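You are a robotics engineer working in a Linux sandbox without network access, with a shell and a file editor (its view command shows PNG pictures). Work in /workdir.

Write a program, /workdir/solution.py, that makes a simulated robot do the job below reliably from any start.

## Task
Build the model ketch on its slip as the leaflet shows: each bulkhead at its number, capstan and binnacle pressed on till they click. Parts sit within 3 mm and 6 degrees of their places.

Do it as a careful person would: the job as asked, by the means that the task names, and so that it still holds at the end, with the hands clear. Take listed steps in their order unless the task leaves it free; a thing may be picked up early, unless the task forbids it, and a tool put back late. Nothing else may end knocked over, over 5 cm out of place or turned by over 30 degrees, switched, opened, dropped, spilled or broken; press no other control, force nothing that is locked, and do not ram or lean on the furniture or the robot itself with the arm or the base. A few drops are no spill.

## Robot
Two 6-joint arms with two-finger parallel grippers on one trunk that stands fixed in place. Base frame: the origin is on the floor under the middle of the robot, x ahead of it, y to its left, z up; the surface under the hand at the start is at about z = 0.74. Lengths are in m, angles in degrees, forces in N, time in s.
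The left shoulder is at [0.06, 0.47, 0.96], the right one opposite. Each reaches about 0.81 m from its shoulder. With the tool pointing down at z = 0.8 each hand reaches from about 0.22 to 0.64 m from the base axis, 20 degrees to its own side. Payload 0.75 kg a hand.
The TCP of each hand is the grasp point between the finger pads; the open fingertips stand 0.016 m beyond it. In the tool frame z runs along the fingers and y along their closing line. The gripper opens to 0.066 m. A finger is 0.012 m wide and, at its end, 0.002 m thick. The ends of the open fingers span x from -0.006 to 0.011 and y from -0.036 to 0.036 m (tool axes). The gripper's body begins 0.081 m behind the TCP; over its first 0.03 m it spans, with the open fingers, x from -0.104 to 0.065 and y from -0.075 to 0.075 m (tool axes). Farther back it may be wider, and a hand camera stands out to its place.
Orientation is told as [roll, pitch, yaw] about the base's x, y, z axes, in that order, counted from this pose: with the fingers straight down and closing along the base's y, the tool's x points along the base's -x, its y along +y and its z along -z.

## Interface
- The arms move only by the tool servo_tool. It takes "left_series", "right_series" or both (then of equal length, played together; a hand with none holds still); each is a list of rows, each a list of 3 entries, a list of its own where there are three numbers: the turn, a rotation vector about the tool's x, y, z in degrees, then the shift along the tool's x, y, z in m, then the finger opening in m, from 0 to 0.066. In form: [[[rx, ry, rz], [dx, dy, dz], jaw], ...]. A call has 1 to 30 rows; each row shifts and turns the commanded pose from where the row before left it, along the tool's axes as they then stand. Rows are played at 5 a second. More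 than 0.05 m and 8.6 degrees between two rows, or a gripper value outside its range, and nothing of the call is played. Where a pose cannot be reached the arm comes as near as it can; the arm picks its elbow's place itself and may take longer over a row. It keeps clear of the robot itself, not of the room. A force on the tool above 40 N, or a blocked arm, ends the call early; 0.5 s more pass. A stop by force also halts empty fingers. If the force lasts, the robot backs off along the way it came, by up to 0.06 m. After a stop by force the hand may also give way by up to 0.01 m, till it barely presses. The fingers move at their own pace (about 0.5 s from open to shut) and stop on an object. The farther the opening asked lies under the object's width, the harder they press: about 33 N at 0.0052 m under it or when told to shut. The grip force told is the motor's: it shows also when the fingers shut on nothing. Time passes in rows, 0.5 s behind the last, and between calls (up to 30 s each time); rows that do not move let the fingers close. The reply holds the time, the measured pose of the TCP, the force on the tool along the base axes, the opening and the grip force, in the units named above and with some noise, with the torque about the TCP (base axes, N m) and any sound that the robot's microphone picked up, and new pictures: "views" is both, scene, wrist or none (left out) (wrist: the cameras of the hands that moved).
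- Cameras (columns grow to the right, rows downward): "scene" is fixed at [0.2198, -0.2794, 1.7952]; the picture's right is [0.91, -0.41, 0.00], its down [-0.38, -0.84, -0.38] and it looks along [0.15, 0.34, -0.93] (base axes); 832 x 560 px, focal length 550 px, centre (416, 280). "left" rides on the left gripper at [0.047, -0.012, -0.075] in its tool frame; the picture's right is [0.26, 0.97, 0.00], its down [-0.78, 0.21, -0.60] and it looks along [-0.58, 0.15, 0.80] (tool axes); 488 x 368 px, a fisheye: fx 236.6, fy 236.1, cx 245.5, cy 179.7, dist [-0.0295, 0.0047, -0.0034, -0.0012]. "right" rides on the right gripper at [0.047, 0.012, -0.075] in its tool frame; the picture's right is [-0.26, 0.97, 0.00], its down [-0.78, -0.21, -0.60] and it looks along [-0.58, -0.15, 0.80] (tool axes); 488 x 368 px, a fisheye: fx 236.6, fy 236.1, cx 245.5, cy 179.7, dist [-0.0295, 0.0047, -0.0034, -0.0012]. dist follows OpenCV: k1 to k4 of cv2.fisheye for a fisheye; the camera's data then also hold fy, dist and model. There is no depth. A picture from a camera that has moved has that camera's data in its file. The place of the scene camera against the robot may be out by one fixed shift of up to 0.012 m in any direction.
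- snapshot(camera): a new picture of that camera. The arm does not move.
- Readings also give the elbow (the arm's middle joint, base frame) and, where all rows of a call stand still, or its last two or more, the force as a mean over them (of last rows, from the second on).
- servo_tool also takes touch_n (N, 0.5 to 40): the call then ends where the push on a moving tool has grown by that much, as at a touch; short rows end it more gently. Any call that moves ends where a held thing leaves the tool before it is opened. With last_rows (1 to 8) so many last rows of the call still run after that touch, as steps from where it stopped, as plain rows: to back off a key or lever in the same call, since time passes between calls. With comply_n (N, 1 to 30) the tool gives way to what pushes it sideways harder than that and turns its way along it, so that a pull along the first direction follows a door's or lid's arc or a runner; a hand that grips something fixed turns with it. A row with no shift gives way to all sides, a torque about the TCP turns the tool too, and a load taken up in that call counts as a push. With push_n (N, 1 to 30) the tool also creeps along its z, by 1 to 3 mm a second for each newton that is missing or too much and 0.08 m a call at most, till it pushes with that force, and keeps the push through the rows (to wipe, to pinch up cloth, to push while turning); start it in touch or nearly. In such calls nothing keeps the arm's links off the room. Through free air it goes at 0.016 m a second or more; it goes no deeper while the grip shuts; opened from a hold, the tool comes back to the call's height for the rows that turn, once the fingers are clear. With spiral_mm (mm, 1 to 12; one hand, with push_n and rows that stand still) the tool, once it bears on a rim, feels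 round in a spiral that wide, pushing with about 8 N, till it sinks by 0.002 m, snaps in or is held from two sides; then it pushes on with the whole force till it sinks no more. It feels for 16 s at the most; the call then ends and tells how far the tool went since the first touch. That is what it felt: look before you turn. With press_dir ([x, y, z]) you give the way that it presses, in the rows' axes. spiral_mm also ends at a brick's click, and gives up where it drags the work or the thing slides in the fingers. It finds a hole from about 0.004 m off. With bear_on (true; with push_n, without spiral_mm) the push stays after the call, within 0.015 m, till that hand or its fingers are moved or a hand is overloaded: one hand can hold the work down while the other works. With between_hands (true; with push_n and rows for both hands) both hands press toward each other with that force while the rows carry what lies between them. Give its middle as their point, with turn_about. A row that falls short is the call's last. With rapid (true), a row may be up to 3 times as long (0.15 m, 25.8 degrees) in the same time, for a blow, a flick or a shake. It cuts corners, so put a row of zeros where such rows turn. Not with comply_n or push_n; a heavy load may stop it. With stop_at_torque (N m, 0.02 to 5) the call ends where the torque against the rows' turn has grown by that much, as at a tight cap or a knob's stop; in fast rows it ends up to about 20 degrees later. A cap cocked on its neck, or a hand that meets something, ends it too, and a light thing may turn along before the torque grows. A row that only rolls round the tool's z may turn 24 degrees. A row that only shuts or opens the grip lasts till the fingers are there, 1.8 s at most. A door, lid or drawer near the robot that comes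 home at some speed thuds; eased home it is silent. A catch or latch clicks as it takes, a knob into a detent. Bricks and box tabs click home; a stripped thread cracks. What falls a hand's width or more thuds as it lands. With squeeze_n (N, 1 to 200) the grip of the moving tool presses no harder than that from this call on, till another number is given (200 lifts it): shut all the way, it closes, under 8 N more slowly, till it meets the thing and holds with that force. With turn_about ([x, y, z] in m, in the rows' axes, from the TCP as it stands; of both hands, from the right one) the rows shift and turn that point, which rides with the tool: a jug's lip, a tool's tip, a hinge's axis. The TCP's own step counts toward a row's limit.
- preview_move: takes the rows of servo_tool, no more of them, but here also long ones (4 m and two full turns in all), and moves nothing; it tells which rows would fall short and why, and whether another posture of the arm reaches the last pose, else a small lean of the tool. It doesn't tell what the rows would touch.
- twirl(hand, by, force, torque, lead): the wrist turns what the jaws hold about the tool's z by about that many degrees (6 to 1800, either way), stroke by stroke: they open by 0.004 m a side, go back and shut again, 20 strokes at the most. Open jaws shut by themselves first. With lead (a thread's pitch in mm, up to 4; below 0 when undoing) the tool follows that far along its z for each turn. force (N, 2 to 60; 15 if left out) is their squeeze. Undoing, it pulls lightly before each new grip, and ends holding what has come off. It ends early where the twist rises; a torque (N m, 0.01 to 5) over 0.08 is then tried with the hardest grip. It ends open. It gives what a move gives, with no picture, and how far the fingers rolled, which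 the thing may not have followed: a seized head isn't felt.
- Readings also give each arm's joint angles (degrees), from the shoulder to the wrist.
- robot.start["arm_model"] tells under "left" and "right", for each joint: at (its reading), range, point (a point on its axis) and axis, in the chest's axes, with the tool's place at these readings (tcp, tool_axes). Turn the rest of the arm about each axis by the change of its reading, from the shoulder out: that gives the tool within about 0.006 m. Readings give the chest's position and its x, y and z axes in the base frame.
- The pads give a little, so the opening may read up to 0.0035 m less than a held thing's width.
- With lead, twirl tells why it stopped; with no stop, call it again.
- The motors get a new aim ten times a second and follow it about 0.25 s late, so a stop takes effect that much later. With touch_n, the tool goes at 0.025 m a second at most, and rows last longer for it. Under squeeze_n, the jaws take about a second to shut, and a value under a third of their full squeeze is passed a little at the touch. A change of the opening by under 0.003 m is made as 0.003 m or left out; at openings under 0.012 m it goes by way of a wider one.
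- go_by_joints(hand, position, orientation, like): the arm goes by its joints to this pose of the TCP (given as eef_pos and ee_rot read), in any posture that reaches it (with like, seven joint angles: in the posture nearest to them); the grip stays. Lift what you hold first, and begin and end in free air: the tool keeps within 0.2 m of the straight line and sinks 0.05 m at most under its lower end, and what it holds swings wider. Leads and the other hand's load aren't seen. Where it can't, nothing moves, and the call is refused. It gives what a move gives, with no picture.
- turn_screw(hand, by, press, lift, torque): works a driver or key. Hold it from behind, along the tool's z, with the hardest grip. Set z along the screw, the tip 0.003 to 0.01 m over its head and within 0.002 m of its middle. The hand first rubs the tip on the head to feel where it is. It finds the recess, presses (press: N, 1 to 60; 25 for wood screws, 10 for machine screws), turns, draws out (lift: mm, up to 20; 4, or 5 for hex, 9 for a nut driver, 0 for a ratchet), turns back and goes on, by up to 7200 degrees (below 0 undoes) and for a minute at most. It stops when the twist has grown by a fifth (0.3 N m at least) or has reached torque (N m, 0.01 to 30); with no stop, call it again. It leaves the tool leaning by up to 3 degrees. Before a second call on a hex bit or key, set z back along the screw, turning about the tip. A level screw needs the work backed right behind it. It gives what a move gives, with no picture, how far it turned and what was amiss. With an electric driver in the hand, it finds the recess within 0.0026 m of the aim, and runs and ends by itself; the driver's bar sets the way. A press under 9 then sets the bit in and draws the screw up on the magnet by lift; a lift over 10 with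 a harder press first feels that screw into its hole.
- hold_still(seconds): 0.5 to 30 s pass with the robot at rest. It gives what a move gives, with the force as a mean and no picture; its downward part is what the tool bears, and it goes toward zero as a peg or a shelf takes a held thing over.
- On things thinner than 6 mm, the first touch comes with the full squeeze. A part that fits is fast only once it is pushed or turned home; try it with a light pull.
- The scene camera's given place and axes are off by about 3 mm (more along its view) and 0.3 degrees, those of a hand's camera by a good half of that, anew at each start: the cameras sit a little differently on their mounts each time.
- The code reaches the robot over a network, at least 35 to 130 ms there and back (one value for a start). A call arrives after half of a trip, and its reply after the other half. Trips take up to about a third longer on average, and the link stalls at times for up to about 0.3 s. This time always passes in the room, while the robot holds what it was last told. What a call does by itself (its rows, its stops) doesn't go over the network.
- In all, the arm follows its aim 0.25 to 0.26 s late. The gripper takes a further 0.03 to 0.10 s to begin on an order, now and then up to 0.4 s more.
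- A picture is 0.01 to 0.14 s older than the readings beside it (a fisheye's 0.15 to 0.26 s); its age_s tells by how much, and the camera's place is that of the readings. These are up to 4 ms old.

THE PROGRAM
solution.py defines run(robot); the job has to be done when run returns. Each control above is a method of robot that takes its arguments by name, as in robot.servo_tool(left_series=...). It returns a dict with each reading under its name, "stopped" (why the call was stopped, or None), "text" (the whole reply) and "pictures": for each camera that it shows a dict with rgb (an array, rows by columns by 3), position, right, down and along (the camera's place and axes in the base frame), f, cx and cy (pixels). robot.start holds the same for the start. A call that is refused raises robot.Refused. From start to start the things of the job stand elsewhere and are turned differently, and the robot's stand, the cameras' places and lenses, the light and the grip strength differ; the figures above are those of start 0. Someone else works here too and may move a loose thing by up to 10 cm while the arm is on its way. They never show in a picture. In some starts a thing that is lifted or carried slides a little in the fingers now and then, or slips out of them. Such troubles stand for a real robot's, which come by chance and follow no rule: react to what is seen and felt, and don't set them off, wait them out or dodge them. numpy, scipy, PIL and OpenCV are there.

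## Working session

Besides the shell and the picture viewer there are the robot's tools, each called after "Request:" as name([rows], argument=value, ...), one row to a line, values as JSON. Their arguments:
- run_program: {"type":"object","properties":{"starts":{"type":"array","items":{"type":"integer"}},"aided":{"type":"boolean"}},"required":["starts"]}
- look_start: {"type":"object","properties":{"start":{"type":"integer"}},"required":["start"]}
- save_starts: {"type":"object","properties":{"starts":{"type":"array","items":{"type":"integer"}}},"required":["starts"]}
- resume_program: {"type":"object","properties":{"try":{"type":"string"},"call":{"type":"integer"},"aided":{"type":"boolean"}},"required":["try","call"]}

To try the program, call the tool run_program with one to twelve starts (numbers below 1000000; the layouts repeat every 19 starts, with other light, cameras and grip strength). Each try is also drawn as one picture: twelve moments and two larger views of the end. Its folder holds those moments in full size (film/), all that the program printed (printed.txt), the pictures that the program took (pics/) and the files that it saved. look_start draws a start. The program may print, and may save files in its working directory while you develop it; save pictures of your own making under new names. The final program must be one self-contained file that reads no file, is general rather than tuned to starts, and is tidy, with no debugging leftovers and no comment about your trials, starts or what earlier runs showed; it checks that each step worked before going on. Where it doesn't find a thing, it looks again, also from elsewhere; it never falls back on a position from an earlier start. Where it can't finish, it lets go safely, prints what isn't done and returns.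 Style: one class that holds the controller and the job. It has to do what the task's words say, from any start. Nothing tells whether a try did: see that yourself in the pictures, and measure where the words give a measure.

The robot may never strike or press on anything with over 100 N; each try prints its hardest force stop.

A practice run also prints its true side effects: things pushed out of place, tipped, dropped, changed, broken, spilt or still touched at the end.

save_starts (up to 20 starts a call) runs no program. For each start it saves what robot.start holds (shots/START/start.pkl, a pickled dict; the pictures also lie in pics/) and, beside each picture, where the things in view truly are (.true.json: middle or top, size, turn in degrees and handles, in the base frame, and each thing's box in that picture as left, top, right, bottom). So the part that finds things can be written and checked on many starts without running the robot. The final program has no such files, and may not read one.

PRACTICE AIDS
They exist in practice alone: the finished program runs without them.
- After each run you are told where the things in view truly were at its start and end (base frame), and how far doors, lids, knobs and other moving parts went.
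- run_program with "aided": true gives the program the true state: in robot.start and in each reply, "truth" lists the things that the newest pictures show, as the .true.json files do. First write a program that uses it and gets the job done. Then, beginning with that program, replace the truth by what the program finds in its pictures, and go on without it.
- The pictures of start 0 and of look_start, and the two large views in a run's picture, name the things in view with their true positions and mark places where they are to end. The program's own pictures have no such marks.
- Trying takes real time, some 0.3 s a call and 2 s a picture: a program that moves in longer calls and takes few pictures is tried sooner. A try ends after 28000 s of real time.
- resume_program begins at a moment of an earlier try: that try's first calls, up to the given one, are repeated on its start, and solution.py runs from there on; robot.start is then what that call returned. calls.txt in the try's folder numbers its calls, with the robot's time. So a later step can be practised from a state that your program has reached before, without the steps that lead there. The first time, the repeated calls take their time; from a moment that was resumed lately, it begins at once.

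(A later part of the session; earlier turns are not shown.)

```bash
cd /workdir && wc -l src/*.py && ls bak runs | head -100
```

```text
   112 src/arm.py
   228 src/find.py
   114 src/fit.py
   347 src/geo.py
   411 src/job.py
   244 src/kit.py
   257 src/move.py
   268 src/plan.py
   192 src/seek.py
   166 src/world.py
  2339 total
bak:
ctx6
ctx7
ctx8
ctx9
dev_030b.py
dev_032.py
src_ctx4a
src_ctx5

runs:
002_start0
004_start0
004_start19
005_start0
005_start7
006_start0
007_start0
008_start0
008_start7
009_start7
010_start0
011_start0
012_start0
013_start7
014_start7
015_start0
015_start7
016_start1
016_start10
016_start11
016_start13
016_start14
016_start16
016_start19
016_start2
016_start3
016_start5
016_start6
016_start8
017_start0
017_start7
018_start0
019_start0
020_start1
021_start0
021_start1
021_start3
021_start7
022_start0
023_start1
023_start10
023_start2
023_start3
023_start4
023_start5
023_start6
023_start7
023_start8
023_start9
024_start10
024_start11
024_start12
024_start13
024_start14
024_start15
024_start16
024_start17
024_start18
024_start5
025_start10
025_start14
025_start17
025_start6
026_start14
027_start0
027_start10
027_start18
027_start2
027_start4
028_start2
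029_start10
029_start13
029_start18
029_start2
029_start4
029_start5
030_start13
030_start18
030_start2
030_start5
031_start0
031_start1
031_start3
031_start4
031_start5
031_start6
031_start7
031_start8
032_start1
```

```bash
cd /workdir && mkdir -p bak/ctx10 && cp src/*.py bak/ctx10/ && cat src/job.py
```

```text
    # ------------------------------------------------------------ taking and releasing

    def take(self, arm, thing, turned, k, skew=np.eye(4)):
        """Grip a thing that stands still. One that is gripped askew is only good for putting down in a better place."""
        thing.local = thing.local @ thing.turns[turned]
        grip, width = thing.grasps.poses[0, k], thing.grasps.widths[k]
        thing.picks += 1
        thing.grasps.costs[k] += 0.3
        goal, obstacles = self.place(thing) @ grip @ skew, self.obstacles()
        wide = clearance(hand_bodies(shifted(goal, Z * 0.05), WIDEST), obstacles, 0.01) >= 0.01
        self.travel(arm, shifted(goal, Z * 0.05), WIDEST if wide else self.opening(goal, width, obstacles)[0])
        self.confirm(arm, thing)
        goal, askew = self.place(thing) @ grip @ skew, skew[1, 1] < 0.98
        arm.jaw, _ = self.opening(goal, width, self.obstacles())
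        self.glide(arm, shifted(goal, Z * 0.04), shifted(goal, Z * 0.016), pace=0.008)
        if not self.lower(arm, arm, goal, 0, 7 * MM, 4 * MM, 0.7) and self.height(arm, goal) > 2.5 * MM:
            thing.lost = True
            raise RuntimeError(f'the fingers landed on something by the {thing.name}')
        self.ease(arm)
        self.grip(arm, thing, grip, width, 0.012 * askew)
        thing.snags = SNAGS * askew

    def grip(self, arm, thing, grip, width, doubt=0):
        thing.touched, thing.grip = True, grip
        self.set_jaw(arm, 0.0)
        if not -4.5 * MM - doubt < arm.width - width < 2.5 * MM + doubt:
            thing.lost = True
            raise RuntimeError(f'the fingers missed the {thing.name}')

    def confirm(self, arm, thing):
        """Look whether a thing is still where it was."""
        root, view = self.root(thing), self.snap(arm.camera)
        self.observe(view, *[self.board] * (root.host is not None))
        for shift, angle in ((1.5 * MM, 0.7 * DEG), (8 * MM, 5 * DEG)):
            self.loosen(root, (shift, shift, 0), (0, 0, angle))
            self.loosen(thing, 0.15 * shift, 0.15 * angle)
            if self.shows(view, thing) is not False:
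                return
        (thing if root is thing or self.shows(view, root) else root).lost = True
        raise RuntimeError(f'the {thing.name} is not where it was')

    def pinch(self, arm, part):
        """Hang a part on the hand that grips it. The fingers square it up and centre it; along them it lies as it may."""
        slide = inverse(self.place(arm) @ PADS) @ self.place(part) @ part.grip @ PADS
        slide = pose(slide[:3, 3] * (1, 0, 1), turn(Y * difference(slide, np.eye(4))[4]))
        self.put(part, arm, PADS @ slide @ inverse(part.grip @ PADS), *IN_HAND)
        arm.held = part

    def lift(self, arm, part):
        self.pinch(arm, part)
        here, part.pressed, part.clicked = self.place(arm), 0, False
        self.glide(arm, *[shifted(here, Z * height) for height in (0.004, 0.01, 0.018, 0.028, 0.07)], pace=0.014)

    def let_go(self, arm, parent):
        self.ease(arm)
        part, arm.held = arm.held, None
        self.hang(part, parent, 2 * MM, 3 * DEG)
        self.withdraw(arm)

    def withdraw(self, arm, rises=(0.5, 0, 1)):
        """Open the fingers and draw them back the freest way."""
        here, obstacles = self.place(arm), self.obstacles() + self.bodies(self.other(arm))
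        if arm.jaw == 0:
            self.set_jaw(arm, self.opening(here, arm.width + 2 * MM, obstacles)[0])
        ways = [unit(Z * share - here[:3, 2] * (1 - share)) for share in rises]
        way = max(ways, key=lambda way: sum(clearance(hand_bodies(shifted(here, way * s), arm.width), obstacles, 0.012)
                                            for s in (0.008, 0.016, 0.03, 0.05)))
        self.glide(arm, *[shifted(here, way * s) for s in (0.006, 0.016, 0.05)], pace=0.014)

    def put_down(self, arm, part, goal):
        self.travel(arm, shifted(self.tool_for(arm, part, goal), Z * 0.04))
        self.glide(arm, shifted(self.tool_for(arm, part, goal), Z * 0.012))
        self.lower(arm, part, goal, -8 * MM, 6 * MM)
        self.let_go(arm, None)
        part.lost = True

    def hand_over(self, giver, part, hold, turned, k):
        """Hold a part out and take it with the other hand."""
        taker, grip, width = self.other(giver), part.grasps.poses[turned, k], part.grasps.widths[k]
        self.travel(giver, self.tool_for(giver, part, hold))
        self.travel(taker, self.place(part) @ grip @ pose(-Z * 0.09), WIDEST)
        self.see_held(giver, part, [self.snap(giver.camera), self.snap(taker.camera)])
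        if np.linalg.norm(difference(self.place(part), hold) * (1, 1, 1, 0.1, 0.1, 0.1)) > 0.025:
            raise RuntimeError(f'the {part.name} has shifted in the hand')
        taker.jaw, goal = min(width + 0.014, WIDEST), self.place(part) @ grip
        self.glide(taker, goal @ pose(-Z * 0.05), goal @ pose(-Z * 0.022))
        self.reach_in(taker, goal)
        self.grip(taker, part, grip, width)
        self.pinch(taker, part)
        self.loosen(part, MM, 2 * DEG, PADS[:3, 3])
        giver.held = None
        self.withdraw(giver, (0,))

    def drag(self, base, goal):
        """Take a base near its middle and slide it over the bench."""
        plan = self.plan_drag(base, goal)
        if plan is None:
            raise LookupError(f'no way to slide the {base.name}')
        self.take(plan[0], base, *plan[1:])
        self.slide(plan[0], base, goal)

    def tow(self, arm, grip, path):
        """Take the slip by an end and slide it over the bench."""
        self.travel(arm, self.place(self.slip) @ grip @ pose(-Z * 0.06), WIDEST)
        self.confirm(arm, self.slip)
        arm.jaw, goal = 0.022, self.place(self.slip) @ grip
        self.glide(arm, goal @ pose(-Z * 0.05), goal @ pose(-Z * 0.02), pace=0.008)
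        self.reach_in(arm, goal)
        self.grip(arm, self.slip, grip, 6 * MM)
        self.slide(arm, self.slip, *path)

    def slide(self, arm, base, *path):
        grip = inverse(self.place(base)) @ self.place(arm)
        try:
            self.glide(arm, *[T @ grip for T in path], pace=0.008)
        finally:
            moved = self.place(arm) @ inverse(grip)
            self.put(base, None, flat_pose(*moved[:2, 3], TABLE, yaw_of(moved)), (6 * MM, 6 * MM, 0.4 * MM),
                     (0.1 * DEG, 0.1 * DEG, 4 * DEG), self.place(arm)[:3, 3])
        self.withdraw(arm)
        self.set_jaw(arm, WIDEST)
        self.confirm(arm, base)

    # ------------------------------------------------------------ fitting a part

    def watch(self, arm, part, tool):
        """Have the other hand's camera look at a held part and at its seat, from another side than the last time."""
        point = self.seat(part)[:3, 3] + Z * (part.entry + 0.015)
        helper, things = self.other(arm), [self.things[part.host], part]
        avoid = hand_bodies(shifted(tool, Z * part.entry / 2), WIDEST)
        for sights, ranges in ((part.sights, (0.13, 0.18, 0.25)), ((), (0.13, 0.18, 0.25, 0.32, 0.4))):
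            q = self.viewpoint(helper, point, things, sights, ranges, avoid, tool[:3, 1])
            if q is not None:
                self.travel(helper, q, WIDEST)
                part.sights = [self.sight(helper.camera, point)]
                return

    def see_hull(self, *cameras):
        """Take pictures and measure the hull in them; the slip may have been pushed."""
        views, hull = [self.snap(camera) for camera in cameras], [self.slip] + [self.deck] * (self.deck.parent is self.slip)
        for shift, angle in ((MM, 0.5 * DEG), (8 * MM, 4 * DEG)):
            self.loosen(self.slip, (shift, shift, 0), (0, 0, angle))
            if any([any(self.observe(view, *hull).values()) for view in views]):
                return views
        self.slip.lost = True
        raise RuntimeError('the slip is not where it was')

    def see_held(self, arm, part, views):
        """Measure a held part, which may have slid or swung in the fingers."""
        self.loosen(part, (1.2 * MM, 0.2 * MM, 1.2 * MM), (0.3 * DEG, 2 * DEG, 0.3 * DEG), PADS[:3, 3])
        fits, others = [self.measure(view, part) for view in views], self.shapes(part)
        tracked = any(fit.good for fit in fits) and all(fit.share > 0.7 * part.least or fit.count < 20 for fit in fits)
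        tool = self.place(arm)
        kept = fit_shape(views, part.shape, self.place(part), play_of(MM, DEG), others, (3, 2), spacing=2.5)
        slid = any_slide(views, part, tool, part.local, others)
        if tracked and slid.merit < kept.merit + 0.12:
            return
        shows = slid.share > 0.9 * part.least
        self.put(part, arm, inverse(tool) @ slid.pose if shows else part.local, *IN_HAND)
        if not shows or not any([self.measure(view, part).good for view in views]):
            raise RuntimeError(f'the {part.name} does not show in the hand')

    def fit(self, arm, part, turned):
        """Put a held part into its seat and release it."""
        tool = self.tool_for(arm, part, self.seat(part) @ turned)
        self.travel(arm, shifted(tool, Z * (part.entry + 0.036)))
        self.watch(arm, part, tool)
        for attempt in range(5):
            self.see_held(arm, part, self.see_hull(self.other(arm).camera, arm.camera))
            goal = shifted(self.seat(part) @ turned, aim_off(part.tries))
            error = difference(self.place(part), goal)
            if np.linalg.norm(error[:2]) < (0.9 + 0.4 * attempt) * MM and np.linalg.norm(error[3:]) < 1.5 * DEG and error[2] < part.entry + 7 * MM:
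                if self.feel_in(arm, part, goal):
                    break
                part.tries += 1
                self.glide(arm, shifted(self.place(arm), Z * (part.entry + 0.012 - self.height(part, goal))))
            elif self.plan_fit(arm, part) is None:
                return
            elif attempt < 4:
                self.close_in(arm, part, goal, part.entry + 3.5 * MM)
        else:
            raise RuntimeError(f'the {part.name} did not go in')
        self.lower(arm, part, goal, 6 * MM, 10 * MM, 8 * MM, 0)
        self.push_home(arm, part)

    def feel_in(self, arm, part, goal):
        """Lower a part until its seat has caught it; where it lands on a rim, rub it round lightly."""
        self.lower(arm, part, goal, part.entry + 1.5 * MM, 5.5 * MM)
        for _ in range(5):
            if np.linalg.norm(difference(self.place(part), goal)[:2]) > 0.6 * MM and self.height(part, goal) > part.entry:
                self.step_down(arm, part, goal, 0.2 * MM)
        self.lower(arm, part, goal, part.caught + 0.012, 5.5 * MM, 5 * MM)
        for radius in (2.5 * MM, 4 * MM, None):
            if self.lower(arm, part, goal, part.caught, 5.5 * MM, 2.5 * MM):
                return True
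            if radius:
                self.play(arm, [shifted(arm.aim, (x, y, 0)) for x, y in circle(0, 0, radius, 8)] + [arm.aim])
        return False

    def bear_down(self, arm, part, force):
        """Push straight down on a part, harder and harder up to about that force or until it clicks; then stop pushing.
        Tells whether the hand was borne all along."""
        aim, tool = arm.aim, self.place(arm)
        for _ in range(force // 3):
            if part.clicked or self.reply[arm.name + '_wrist_force'][2] > 34 or self.height(arm, tool) < -6 * MM:
                break
            self.press(arm, tool, 3)
        sunk = self.height(arm, tool)
        self.play(arm, [shifted(aim, Z * sunk)], rest=0, stride=8 * MM)
        return sunk > -6 * MM

    def push_home(self, arm, part):
        """Push a held part lightly into its seat and release it."""
        self.lower(arm, part, self.seat(part), -6 * MM, 6 * MM, 4 * MM, 0)
        self.bear_down(arm, part, 3)
        self.let_go(arm, self.things[part.host])
        self.check_seat(part, self.other(arm).camera, arm.camera)

    def press_on(self, part):
        """Press a part that stands in its seat with the tips of the shut fingers, which cannot slide along it as a grip does."""
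        arm, tip = self.plan_press(part)
        self.travel(arm, shifted(self.place(part) @ tip, Z * 0.05), WIDEST)
        self.confirm(arm, part)
        arm.jaw, goal = 0.0, self.place(part) @ tip
        self.glide(arm, shifted(goal, Z * 0.04), shifted(goal, Z * 0.016), pace=0.008)
        self.lower(arm, arm, goal, 3 * MM, 7 * MM, 4 * MM, 0.7)
        if not self.lower(arm, arm, goal, -0.008 - part.caught, 7 * MM, 4 * MM, 0):
            part.pressed += int(self.bear_down(arm, part, 45 if part.clicks else 12))
        self.ease(arm)
        self.withdraw(arm)
        self.set_jaw(arm, WIDEST)
        self.check_seat(part, arm.camera)

    def check_seat(self, part, *cameras):
        """Measure a released part; it may have sunk home or stayed as it was."""
        host, released, views = self.things[part.host], part.local, self.see_hull(*cameras)
        rise = max(released[2, 3] - part.seat[2, 3], 0) / 2
        home = shifted(part.seat @ self.nearest_turn(part), Z * rise)
        for local, shift, angle in ((home, (0.6 * MM, 0.6 * MM, rise + 1.5 * MM), DEG), (released, 5 * MM, 8 * DEG)):
            self.put(part, host, local, shift, angle)
            if any([self.measure(view, part).good for view in views]):
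                return
        part.lost = True

    def nearest_turn(self, part):
        axes = (inverse(self.seat(part)) @ self.place(part))[:3, :3]
        return max(part.turns, key=lambda turned: np.sum(turned[:3, :3] * axes))

    def misfit(self, part):
        """The step from a part's seat to the part."""
        return difference(self.place(part), self.seat(part) @ self.nearest_turn(part)) * (1, 1, 1, 1, 1, len(part.turns) <= 2)

    def caught(self, part):
        step = self.misfit(part)
        return np.linalg.norm(step[:2]) < 2.5 * MM and step[2] < part.caught and np.linalg.norm(step[3:]) < 6 * DEG

    def seated(self, part):
        if part.lost or self.holder(part):
            return False
        step = self.misfit(part)
        home = part.clicked or not part.clicks or part.pressed > 1
        return home and np.linalg.norm(step[:3] * (1, 1, 0.85)) < 2.2 * MM and np.linalg.norm(step[3:]) < 4 * DEG

    def holder(self, part):
        return next((arm for arm in self.arms.values() if arm.held is part), None)

    # ------------------------------------------------------------ the job

    def make_room(self, part):
        """Draw the rack and the slip within reach for a part and for those that follow it."""
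        ahead = self.parts[next(k for k, other in enumerate(self.parts) if other is part):]
        if part.parent is self.rack and not np.isfinite(self.best_turns(self.pick_options(part))).any():
            stand = self.plan_stand(self.rack, [self.pick_needs(other) for other in ahead if other.parent is self.rack])
            if stand is not None:
                self.drag(self.rack, stand)
        group = [other for other in ahead if other.name[:4] == 'bulk' or part.name[:4] != 'bulk']
        stand = self.plan_stand(self.slip, [self.seat_needs(other) for other in group if not other.lost])
        if stand is not None:
            self.drag(self.slip, stand)

    def seize(self, part):
        """Grip a part, if possible in a way that lets it be fitted; tells with which arm."""
        if len(part.turns) > 2 and abs(self.place(part)[2, 2]) < 0.95:
            axes = self.place(part)
            part.local = part.local @ flat_pose(0, 0, 0, np.arctan2(axes[2, 1], axes[2, 0]))
        plan, cost = self.plan_carry(part)
        if (cost > 3 or part.name in ('bulkhead 1', 'deck')) and not self.caught(part):
            self.make_room(part)
            plan, cost = self.plan_carry(part)
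        if cost > 6 and not self.caught(part):
            pick, pick_cost = self.plan_pick(part)
            plan = pick if pick_cost + 3 < cost else plan
        if plan is None:
            raise LookupError(f'no way to take the {part.name}')
        self.take(plan[0], part, *plan[1:])
        return plan[0]

    def set_aside(self, arm):
        """Put down what a hand holds."""
        part = arm.held
        goal, _ = self.plan_relay(arm, part, inverse(part.local), arm.width, self.fit_costs(part))
        if goal is None:
            raise LookupError(f'no place to put down the {part.name}')
        self.put_down(arm, part, goal)

    def advance(self, part):
        """Do the next thing that brings a part to its seat."""
        lost, arm = [thing for thing in (self.slip, self.rack, part) if thing.lost], self.holder(part)
        if lost:
            self.find(lost[0])
        elif self.caught(part) and arm:
            self.push_home(arm, part)
        elif self.caught(part) and part.pressed <= part.clicks:
            self.press_on(part)
        elif arm is None:
            self.lift(self.seize(part), part)
        elif part.snags >= SNAGS:
            self.set_aside(arm)
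        elif (turned := self.plan_fit(arm, part)) is not None:
            self.fit(arm, part, turned)
        elif detour := self.plan_detour(arm, part, inverse(part.local), arm.width):
            detour[0](*detour[1:])
        else:
            self.set_aside(arm)

    def recover(self):
        """After a step that failed: note what was dropped, and bring empty hands clear."""
        for arm in self.arms.values():
            if arm.held and arm.width < 2 * MM:
                self.put(arm.held, None, pose((*self.middle(arm.held)[:2], TABLE)), 0.05, 30 * DEG)
                arm.held.lost, arm.held = True, None
            self.ease(arm)
            if not arm.held and clearance(self.bodies(arm), self.obstacles() + self.bodies(self.other(arm)), 0.015) < 0.015:
                self.withdraw(arm)

    def persist(self, thing, done, step, patience=30):
        """Repeat a step with a thing until it is done, whatever goes wrong on the way; tells whether it is."""
        failed = False
        while patience > 0 and not done(thing):
            patience -= 1
            try:
                if failed:
                    self.recover()
                step(thing)
                failed = False
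            except (RuntimeError, LookupError, self.robot.Refused) as trouble:
                print(f'{thing.name}: {trouble}')
                patience -= 12 if isinstance(trouble, LookupError) else 1
                thing.snags, failed = thing.snags + 1, True
        return done(thing)

    def mount(self, part):
        self.task = part
        return self.persist(part, self.seated, self.advance)

    def review(self, parts):
        """Look whether mounted parts are still in their seats."""
        view = None
        for part in (part for part in parts if not self.riders(part)):
            self.loosen(part, 0.7 * MM, 0.7 * DEG)
            with suppress(RuntimeError):
                if not (view and self.shows(view, part)):
                    view = None
                    view = self.look(self.middle(part), [part], ranges=(0.2, 0.26))
                    if not self.shows(view, part):
                        view = None
                        self.verify(part)

    def assemble(self, parts):
        """Mount parts in their order, until a review finds them all in their seats; tells whether they are."""
        for _ in range(3):
            if not all(self.mount(part) for part in parts):
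                return False
            self.review(parts)
            if all(map(self.seated, parts)):
                return True
        return False

    def at_home(self, base):
        return not base.lost and astray(self.place(base), base.home) < 0.03

    def bring_home(self, base):
        """Do the next thing that brings a base back to where it stood; a slip with its deck on can only be towed."""
        if base.lost:
            self.find(base)
        elif self.deck.parent is not base:
            step = difference(base.home, self.place(base))
            goals = (nudged(self.place(base), step * share) for share in (1, 0.9, 0.8, 0.6, 0.4))
            self.drag(base, next((goal for goal in goals if self.plan_drag(base, goal)), base.home))
        elif plan := self.plan_tow(base.home):
            self.tow(*plan)
        else:
            raise LookupError('no way to tow it back')

    def build(self):
        """Do the job, put the bases back and clear the hands; tells what is not done."""
        arms, bases = self.arms.values(), [self.rack, self.slip]
        if not self.persist(self.bench, lambda _: all(arm.calibrated for arm in arms), lambda _: self.survey(), 14):
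            return ['nothing is built']
        _ = self.assemble(self.parts[:7]) and self.assemble(self.parts[7:])
        for arm in arms:
            if arm.held:
                self.persist(arm.held, lambda part: not self.holder(part), lambda part: self.set_aside(self.holder(part)), 4)
        for base in bases + [self.rack]:
            self.persist(base, self.at_home, self.bring_home, 13)
        for arm in arms:
            self.persist(self.bench, lambda _: self.resting(arm), lambda _: self.rest(arm), 4)
        return ([f'the {part.name} is not in its place' for part in self.parts if not self.seated(part)]
                + [f'the {part.name} was not heard to click' for part in self.parts if part.clicks and not part.clicked]
                + [f'the {base.name} is not back where it stood' for base in bases if not self.at_home(base)])
```

```bash
cd /workdir && cat src/find.py src/seek.py
```

```text
    # ------------------------------------------------------------ finding things

    def overview(self, choice=0):
        """A picture of the scene camera with the arms swung out of its way; a later choice swings them elsewhere."""
        points = grid_points(np.arange(0.22, 0.65, 0.03), np.arange(-0.55, 0.6, 0.03), [TABLE])
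        postures = [REST] + [UPRIGHT + np.r_[waist, 0, 0, 0, 0, 0] * DEG for waist in (-30, -60, -90)]
        eye = Record(pose=self.place(self.scene), screens=[])
        for arm in self.arms.values():
            free = [in_sight(eye, points, self.screens(arm, q)).mean() + 0.04 * q[0] for q in postures]
            q = postures[np.argsort(free)[-1 - choice]]
            if not arm.held and np.abs(self.joints(arm) - q).max() > 8 * DEG:
                self.travel(arm, q)
        view = self.snap(self.scene)
        self.set_screens(view)
        return view

    def look(self, point, things=(), sights=(), ranges=(0.15, 0.2), arms=None):
        """A picture of a place from the nearest free hand that can take one."""
        arms = arms or sorted(self.arms.values(), key=lambda arm: np.linalg.norm(arm.shoulder - point))
        for ranges, arm in product((ranges, (0.24, 0.29, 0.35, 0.42)), arms):
            q = None if arm.held else self.viewpoint(arm, point, things, sights, ranges)
            if q is not None:
                self.travel(arm, q, WIDEST)
                view = self.snap(arm.camera)
                view.sight = self.sight(arm.camera, point)
                self.set_screens(view)
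                self.observe(view, *self.landmarks(point))
                return view
        raise RuntimeError('no camera has a place to look from')

    def landmarks(self, point):
        """The bases near a point, the nearest first."""
        bases = [(np.linalg.norm(self.middle(base) - point), base) for base in (self.slip, self.rack, self.board) if not base.lost]
        return [base for distance, base in sorted(bases, key=lambda pair: pair[0]) if distance < 0.33]

    def find(self, thing, views=()):
        """Search for a thing until it is measured again: in the pictures at hand, then in new ones from more and more places."""
        locate = self.locate_bench if thing is self.bench else self.locate_part if thing.host else self.locate_base
        places = [self.middle(thing)[:2]] * thing.known + [(0.4, y) for y in (-0.4, -0.15, 0.15, 0.4)]
        looks = [partial(self.look, np.r_[place, TABLE + 0.03], ranges=(0.26, 0.32)) for place in places if self.arms['left'].calibrated]
        thing.refuted = []
        for look in [None] * bool(views) + [self.overview, *looks, partial(self.overview, 1)]:
            try:
                if locate(thing, *([look()] if look else views)):
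                    return
            except RuntimeError as trouble:
                print(f'looking for the {thing.name}: {trouble}')
                thing.lost = True
        raise LookupError(f'the {thing.name} is nowhere to be seen')

    def locate_bench(self, bench, view):
        """The bench stands square in front of the robot."""
        spread = play_of((0.025, 0.07, 0), Z * 0.5 * DEG)
        fits = [seek_shape(view, bench.shape, flat_pose(x, 0.05, TABLE, 0), spread) for x in np.arange(0.55, 0.81, 0.05)]
        scores = coat_scores([view], bench.coats, np.array([fit.pose for fit in fits]))
        fit = fits[np.argmax(scores + [fit.merit for fit in fits])]
        if fit.share > 0.3:
            self.put(bench, None, fit.pose, (0.015, 0.015, 0.3 * MM), (0.05 * DEG, 0.05 * DEG, DEG))
            self.measure(view, bench, 0.3)
        return not bench.lost

    def bench_points(self, view, height):
        """Points at a height over that part of the bench where the view can show loose things."""
        points = grid_points(np.arange(0.1, 0.85, 0.004), np.arange(-0.65, 0.7, 0.004), [TABLE + height])
        x, y, _ = apply(inverse(self.place(self.bench)), points).T
        near = np.linalg.norm(points - view.pose[:3, 3], axis=1) < (0.45 if view.fisheye else 2)
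        return points[(-0.4 < x) & (x < np.where(np.abs(y) < 0.27, -0.05, 0.08)) & (np.abs(y) < 0.595) & near]

    def key_spots(self, views, thing, key, points, count):
        taken = [apply(self.place(other), c.corners) for other in self.known(thing, self.bench) if not other.lost
                 for c in other.coats if alike(c.colour, key.colour)]
        return spots(views, key, points, taken, count) if len(points) else []

    def level_pose(self, view, thing, height):
        """Where one picture shows a big thing that stands level at a height over the bench, or None."""
        seeds = [np.array(poses_at(point, key, [np.eye(3)], 36)) for key in thing.coats if key.key
                 for point in self.key_spots([view], thing, key, self.bench_points(view, height + key.centre[2]),
                                             90 if key.size > 0.1 else 6)]
        if not seeds:
            return None
        poses = np.array([poses[coat_scores([view], thing.coats, poses).argmax()] for poses in seeds])
        poses, _ = climb([view], thing, poses, play_of((0.012, 0.012, 0), Z * 4 * DEG), len(poses))
        poses = poses[distinct(thing, poses, 0.02, 8 * DEG)[:6]]
        poses = poses if thing.twin is None else np.r_[poses, poses[:3] @ thing.twin]
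        others = self.shapes(self.root(thing), *self.riders(self.root(thing)))
        fits = [seek_shape(view, thing.shape, T, play_of((0.012, 0.012, 2 * MM), Z * 2.5 * DEG), others, 2) for T in poses]
        scores = coat_scores([view], thing.coats, np.array([fit.pose for fit in fits]))
        best = np.argmax(scores + [fit.merit for fit in fits])
        return fits[best].pose if fits[best].share > 0.45 and scores[best] > 0.4 else None

    def nearby_pose(self, view, base):
        """Where one picture shows the edges of a base, or of the deck on it, around where it was; or None."""
        guide = self.deck if self.deck.parent is base else base
        place, spread = self.place(guide), play_of((0.02, 0.02, 2 * MM), Z * 4 * DEG)
        fits = [seek_shape(view, guide.shape, nudged(place, np.r_[x, y, 0, 0, 0, 3 * yaw]), spread, tries=2)
                for x, y, yaw in product((0, -0.06, 0.06), repeat=3)]
        fit = max(fits, key=lambda fit: fit.merit)
        return fit.pose @ inverse(place) @ self.place(base) if fit.share > 0.4 else None

    def locate_base(self, base, view):
        """The slip's colours do not show under its deck. A rack keeps its way round."""
        T = None if self.deck.parent is base else self.level_pose(view, base, 0)
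        if T is None and base.known:
            T = self.nearby_pose(view, base)
        if T is None:
            return False
        yaw = yaw_of(T) + np.pi * (base is self.rack and T[:3, 0] @ base.local[:3, 0] < 0)
        self.put(base, None, flat_pose(*T[:2, 3], TABLE, yaw), (0.015, 0.015, 0.3 * MM), (0.1 * DEG, 0.1 * DEG, 2 * DEG))
        self.shows(view, base)
        return not self.arms['left'].calibrated or self.verify(base)

    def guess_usual(self, view, part):
        """Suppose a part to be in its store, in its seat or lying level, if the picture suggests it."""
        base = self.things[part.store[0]] if part.store else None
        others = [other.local[:3, 3] for other in self.known(part) if other.parent is base and not other.lost]
        places = [(base, pose(place)) for place in np.multiply(part.store[1] if base else (), MM)
                  if not any(np.linalg.norm(place - other) < 0.01 for other in others)]
        host = self.things[part.host]
        places += [(host, part.seat)] * (self.slip is self.root(host) and part.touched)
        if places:
            scores = coat_scores([view], part.coats, np.array([self.place(parent) @ local for parent, local in places]))
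            if scores.max() > 0.15:
                self.put(part, *places[scores.argmax()], (0.6 * MM, 1.5 * MM, 0.5 * MM + 4 * MM * part.touched), DEG)
                return True
        T = self.level_pose(view, part, MAT * MM) if part is self.deck else None
        if T is not None:
            self.put(part, None, T, (0.01, 0.01, 3 * MM), 1.5 * DEG)
            self.measure(view, part)
        return T is not None

    def verify(self, thing):
        """Measure a thing from two sides; it counts as lost unless it shows."""
        sights, seen = [], []
        for _ in range(2):
            view = self.look(self.middle(thing), [thing], sights)
            sights.append(view.sight)
            seen.append(self.shows(view, thing))
        thing.lost = seen.count(True) <= seen.count(False)
        return not thing.lost

    def shows(self, view, thing):
        """Whether a picture shows a thing's edges and colours where it is supposed to be (None: out of sight)."""
        if self.deck.parent is thing:
            seen = self.observe(view, self.deck)
            return seen['slip'] or seen['deck']
        seen = self.observe(view, thing)[thing.name]
        return seen and bool(thing.host is None or coat_scores([view], thing.coats, self.place(thing)[None])[0] > 0.15)

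    def likely_places(self, view, part):
        """Where a picture suggests that a part lies, as (score, view, key, pose); parts are laid out on their board."""
        found, others, keys = [], self.shapes(part), [key for key in part.coats if key.key]
        for key in keys:
            for point in self.key_spots([view], part, key, self.bench_points(view, 0.018), 10):
                poses = np.array(poses_at(point, key, part.stances[:, :3, :3], 16))
                poses, scores = climb([view], part, poses, play_of((3 * MM, 3 * MM, 0), Z * 10 * DEG), 4)
                around = project(view, point + grid_points(*[np.linspace(-1, 1, 12) * (key.size + 0.025)] * 2, [0]))
                clutter = np.max([sample(colour_map(view, colour), around) for colour in (key.colour, 'yellow')], 0).mean()
                covered = not in_sight(view, np.array([[*point[:2], TABLE + 0.01]]), others)[0]
                astray = (np.abs(apply(inverse(self.place(self.board)), point)[:2]) > (0.21, 0.2)).any()
                doubt = 1.5 * max(clutter - (key.size / (key.size + 0.025)) ** 2 / 4, 0) + 0.3 * covered
                if scores[0] - doubt > 0.2:
                    uppermost = max(keys, key=lambda key: key.area * np.maximum(key.normals @ poses[0, 2, :3], 0).mean())
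                    found.append((scores[0] - doubt - 0.5 * (astray and not part.touched), view, uppermost, poses[0]))
        return found

    def locate_part(self, part, *views):
        if self.guess_usual(views[0], part) and self.verify(part):
            return True
        places = [place for view in views for place in self.likely_places(view, part)]
        for _, view, key, T in sorted(places, key=lambda place: -place[0])[:2 + len(views)]:
            point = apply(T, key.centre)
            if sum(np.linalg.norm(point - other) < 0.02 for other in part.refuted) < 2:
                part.refuted.append(point)
                if self.examine(view, part, key, T):
                    return True
        part.known = False
        return False

    def examine(self, first, part, key, T):
        """Look from two sides at what a first picture suggested, and fit the part there in any attitude."""
        point, views = apply(T, key.centre), []
        back = unit(first.pose[:3, 3] - point)
        around = grid_points(*[np.arange(-0.018, 0.019, 0.003)] * 2, [0])
        for heights in (np.arange(-0.018, 0.13 if part.touched else 0.03, 0.003), np.arange(-0.018, 0.019, 0.003)):
            self.put(part, None, shifted(T, point - apply(T, key.centre)), 0.01, 10 * DEG)
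            part.lost = True
            views.append(self.look(point, [part], [view.sight for view in views]))
            points = (point + around[:, None] + np.outer(heights, back / back[2])).reshape(-1, 3)
            found = self.key_spots([first, *views][-2:], part, key, points[points[:, 2] > TABLE], 1)
            if not found:
                return False
            point = found[0]
        fit = any_attitude(views, part, key, point, self.shapes(part))
        if fit.share > 0.33 and fit.score > 0.35:
            self.put(part, None, fit.pose, 2 * MM, 4 * DEG)
            part.lost = not self.measure(views[1], part, max(0.4, 1 - 1.2 * fit.share)).good
        return not part.lost

    def survey(self):
        """Find everything, and calibrate each arm by looking at the two bases nearest to it."""
        bases, views = [self.slip, self.board, self.rack], [self.overview()]
        for base in [self.bench] + bases:
            self.find(base, views)
        for part in self.parts:
            self.guess_usual(views[0], part)
        for arm in self.arms.values():
            for base in sorted(bases, key=lambda base: np.linalg.norm(self.middle(base) - arm.shoulder))[1::-1]:
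                sights = []
                for _ in range(2):
                    view = self.look(self.middle(base), [base], sights, (0.2, 0.26), [arm])
                    self.observe(view, *self.riders(base))
                    sights.append(view.sight)
                    views += [view] * (base is self.board)
            arm.calibrated = True
        for base in bases:
            base.home = self.place(base)
        for part in self.parts:
            if part.lost:
                with suppress(LookupError):
                    self.find(part, views)

    @staticmethod
    def root(thing):
        """What a thing stands on in the end, short of the bench."""
        while thing.parent is not None and not hasattr(thing.parent, 'shoulder'):
            thing = thing.parent
        return thing


# ---------------------------------------------------------------- finding things by their colours
# A colour is given against the bench's wood, in logarithms, by its ranges of red less green, blue less green and brightness.

PALETTE = {'bench': ((-0.05, 0.05), (-0.07, 0.07), (-0.7, 0.3)),
           'wood': ((0.0, 0.14), (-0.28, -0.06), (-1.0, 0.2)), 'mat': ((-0.5, -0.3), (0.0, 0.13), (-1.0, -0.2)),
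           'brown': ((0.16, 0.26), (-0.15, -0.02), (-0.7, 0.0)), 'mahogany': ((0.18, 0.4), (-0.28, 0.1), (-1.7, -0.55)),
           'iron': ((-0.18, 0.0), (0.1, 0.3), (-1.8, -0.55)), 'brass': ((-0.25, 0.3), (-1.2, -0.42), (-1.5, 0.3)),
           'spar': ((0.12, 0.27), (-0.38, -0.19), (-0.9, 0.1)), 'white': ((-0.14, -0.05), (0.14, 0.25), (-0.25, 0.7)),
           'red': ((0.5, 0.95), (0.0, 0.2), (-1.1, 0.0)), 'orange': ((0.27, 0.42), (-0.62, -0.33), (-1.2, 0.0)),
           'yellow': ((-0.04, 0.1), (-1.15, -0.5), (-1.2, 0.1)), 'green': ((-0.85, -0.45), (-0.4, -0.18), (-1.1, -0.2)),
           'blue': ((-0.85, -0.4), (0.42, 0.65), (-1.0, 0.1)), 'purple': ((0.05, 0.25), (0.5, 0.9), (-1.0, 0.0))}


def alike(first, second):
    """Whether two colours of the palette overlap."""
    return all(a[0] < b[1] and b[0] < a[1] for a, b in zip(PALETTE[first], PALETTE[second]))


def grid_points(*axes):
    return np.stack(np.meshgrid(*axes, indexing='ij'), -1).reshape(-1, len(axes))


def balance(view):
    """Express a picture's colours against the wood in it, and note where it shows nothing but the hands."""
    pixels = project(view, grid_points(np.arange(0.25, 0.65, 0.01), np.arange(-0.6, 0.6, 0.01), [TABLE]))
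    shades = np.log(sample(view.smooth, pixels[in_picture(view, pixels)]) + 10)
    red, green, blue = shades.T
    wood = shades[(0 < red - green) & (red - green < 0.3) & (0.08 < green - blue) & (green - blue < 0.6) & (green > 4)]
    tones = np.log(view.smooth + 10) - (np.median(wood, 0) if len(wood) > 20 else np.log([170, 148, 115]))
    view.tones = np.dstack([tones[..., 0] - tones[..., 1], tones[..., 2] - tones[..., 1], tones.mean(2)]).astype(np.float32)
    height, width = view.rgb.shape[:2]
    pixels = grid_points(np.arange(1.5, height, 4), np.arange(1.5, width, 4))[:, ::-1]
    far = view.pose[:3, 3] + pixel_rays(view, pixels) * (0.2 if view.fisheye else 1.1)
    free = (in_picture(view, pixels, 2) & in_sight(view, far)).reshape(height // 4, width // 4)
    view.free = cv2.resize(free.astype(np.float32), (width, height))


def colour_map(view, colour):
    """How much each pixel looks like a colour of the palette."""
    if colour not in view.maps:
        if not hasattr(view, 'tones'):
            balance(view)
        miss = (view.tones - np.clip(view.tones, *np.float32(PALETTE[colour]).T)) / np.float32((0.05, 0.05, 0.15))
        view.maps[colour] = np.exp(-np.sum(miss ** 2, 2) / 2) * view.free + 0.25 * (1 - view.free)
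    return view.maps[colour]


def spots(views, key, points, taken, count):
    """Those of the points where the pictures best show a spot of the key's colour and size; taken are coats of
    other things, as arrays of corners."""
    score = 0
    for view in views:
        shown = colour_map(view, key.colour) * view.free
        for corners in taken:
            outline = cv2.convexHull(np.clip(project(view, corners), -1e4, 1e4).astype(np.int32))
            cv2.polylines(cv2.fillConvexPoly(shown, outline, 0), [outline], True, 0, 5)
        width = 0.3 * key.size * view.focal[0] / np.linalg.norm(points.mean(0) - view.pose[:3, 3])
        shown = cv2.GaussianBlur(shown, (0, 0), width) - key.outlined * (key.size < 0.1) * cv2.GaussianBlur(shown, (0, 0), 2.5 * width)
        pixels = project(view, points)
        score = score + np.sqrt(np.maximum(sample(shown, pixels), 0) * in_picture(view, pixels))
    found = []
    while len(found) < count and score.max() > 0.1:
        found.append(points[score.argmax()])
        score = score * (np.linalg.norm(points - found[-1], axis=1) > min(0.6 * key.size, 0.03))
    return found


def coat_scores(views, coats, poses):
    """How well the pictures' colours agree with a thing at each of the poses; at most 1."""
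    if len(poses) > 1000:
        return np.concatenate([coat_scores(views, coats, some) for some in np.array_split(poses, len(poses) // 1000 + 1)])
    axes, origins = poses[:, :3, :3], poses[:, None, :3, 3]
    angles = np.arange(12) * np.pi / 6
    total = weights = 1e-6
    for view, coat in ((view, coat) for view in views for coat in coats):
        def shown(points):
            return sample(colour_map(view, coat.colour), project(view, points @ axes.transpose(0, 2, 1) + origins))

        sight = unit((view.pose[:3, 3] - origins) @ axes - coat.centre)
        slant = np.maximum(np.sum(coat.normals * sight, 2), 0)
        facing = np.minimum(3 * slant, 1)
        score = np.sum(facing * shown(coat.points), 1) / (facing.sum(1) + 1e-6)
        if coat.outlined:
            first = unit(np.cross(sight, (0.5, 0.6, 0.7)))
            ways = np.cos(angles)[:, None] * first + np.sin(angles)[:, None] * np.cross(sight, first)
            margin = 1.5 * MM + 0.04 * coat.size + 0.8 * np.linalg.norm(origins - view.pose[:3, 3], axis=2, keepdims=True) / view.focal[0]
            ring = coat.corners[np.argmax(ways @ coat.corners.T, 2)] + margin * ways
            score = score - shown(np.concatenate([ring, (ring + np.roll(ring, 1, 1)) / 2], 1)).mean(1)
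        weight = np.sqrt(slant.mean(1) * coat.area) * (2 if coat.key else 1)
        total, weights = total + weight * score, weights + weight
    return total / weights


def scatter(thing, poses, spread, random):
    """The poses, each shifted and turned about the thing's middle by a random step of the spread."""
    steps, out = random.normal(size=(len(poses), spread.shape[1])) @ spread.T, poses.copy()
    out[:, :3, :3] = Rotation.from_rotvec(steps[:, 3:]).as_matrix() @ poses[:, :3, :3]
    out[:, :3, 3] += steps[:, :3] + (poses - out)[:, :3, :3] @ thing.solid.centre
    return out


def climb(views, thing, poses, spread, keep):
    """Take the poses whose colours agree best and improve them by random steps; gives them best first, with their scores."""
    random = np.random.default_rng(0)
    poses = poses[np.argsort(-coat_scores(views, thing.coats, poses))[:keep]]
    for scale in (1, 1, 0.6, 0.6, 0.35, 0.2):
        trials = scatter(thing, np.repeat(poses, 24, 0), scale * spread, random)
        trials[::24] = poses
        scores = coat_scores(views, thing.coats, trials).reshape(-1, 24)
        poses, scores = trials[scores.argmax(1) + 24 * np.arange(len(scores))], scores.max(1)
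    return poses[np.argsort(-scores)], np.sort(scores)[::-1]


def distinct(thing, poses, shift, angle):
    """The indices of the poses that are not like an earlier one."""
    kept = []
    for k, T in enumerate(poses):
        alike = (np.trace((T @ thing.turns)[:, :3, :3] @ poses[j, :3, :3].T, axis1=1, axis2=2).max() > 1 + 2 * np.cos(angle)
                 and np.linalg.norm(apply(T, thing.solid.centre) - apply(poses[j], thing.solid.centre)) < shift for j in kept)
        if not any(alike):
            kept.append(k)
    return kept


def poses_at(point, key, tips, count):
    """Poses that put a key's middle at the point, with the thing tipped in the given ways and turned in so many."""
    yaws = np.array([turn(Z * 2 * np.pi * k / count) for k in range(count)])
    return [pose(point - axes @ key.centre, axes) for tip in tips for axes in yaws @ tip]


def play_of(shift, angle):
    """A spread of shifts along the base's axes and turns about them."""
    return swing(np.eye(4), np.zeros(3), shift, angle)


def recognise(views, thing, poses, spread, others):
    """Fit a thing's edges from each of the poses; gives the fit whose edges and colours agree best."""
    def ranked(starts, reaches, spacing):
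        fits = []
        for T in starts:
            about = spread.copy()
            about[:3] += np.cross(spread[3:].T, -T[:3, :3] @ thing.solid.centre).T
            fits.append(fit_shape(views, thing.shape, T, about, others, reaches, spacing=spacing))
        for fit, score in zip(fits, coat_scores(views, thing.coats, np.array([fit.pose for fit in fits]))):
            fit.score = score
        return sorted(fits, key=lambda fit: -fit.merit - 0.3 * fit.score)

    poses = np.array([fit.pose for fit in ranked(poses, (8, 5), 4.0)])
    poses = poses[distinct(thing, poses, 3 * MM, 10 * DEG)[:5]]
    if thing.twin is not None:
        poses = np.r_[poses, poses[:2] @ thing.twin]
    best = ranked(poses, (5, 3, 2, 2), 2.5)[0]
    if best.share > 0.75 or best.score < 0.25:
        return best
    poses = scatter(thing, np.array([best.pose] * 8), 0.6 * spread, np.random.default_rng(0))
    return ranked([best.pose, *poses], (6, 4, 3, 2, 2), 2.5)[0]


def any_attitude(views, thing, key, point, others):
    """Fit a thing whose key is at the point, however it is turned."""
    if len(thing.turns) > 2:
        tips = [turn(X * angle * DEG) for angle in range(0, 181, 30)]
    else:
        downs = [down for down in grid_points(*[(-1, 0, 1)] * 3) if 0 < np.abs(down).sum() < 3]
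        tips = [Rotation.align_vectors([-Z], [down])[0].as_matrix() for down in downs]
    poses, _ = climb(views, thing, np.array(poses_at(point, key, tips, 16)), play_of(2 * MM, 0), 300)
    poses = poses[distinct(thing, poses, 1, 20 * DEG)[:48]]
    if thing.solid.radius > 0.036:
        poses, _ = climb(views, thing, poses, play_of(2 * MM, 8 * DEG), 24)
    return recognise(views, thing, poses, play_of(3 * MM, 15 * DEG), others)


def any_slide(views, thing, tool, grip, others):
    """Fit a held thing that may have slid and swung between the fingers."""
    steps = grid_points(*[np.arange(-9, 10, 3) * MM] * 2, np.arange(-48, 49, 6) * DEG)
    poses = np.array([tool @ PADS @ pose((x, 0, z), turn(Y * angle)) @ inverse(PADS) @ grip for x, z, angle in steps])
    scores = coat_scores(views, thing.coats, poses) - np.sum((steps * (20, 20, 0.3)) ** 2, 1)
    poses = poses[np.argsort(-scores)[:200]]
    poses = poses[distinct(thing, poses, 4 * MM, 8 * DEG)[:24]]
    return recognise(views, thing, np.r_[poses, [tool @ grip]], play_of(2 * MM, 5 * DEG), others)


def astray(T, goal):
    """How far a base stands from a goal, with its turn counted as a length."""
    return np.linalg.norm(difference(T, goal) * (1, 1, 0, 0, 0, 0.12))


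def aim_off(tries):
    """Where to aim beside the measured seat after so many tries that landed on its rim."""
    return (tries > 1) * 0.9 * MM * np.array([np.cos(2.4 * tries), np.sin(2.4 * tries), 0])
```

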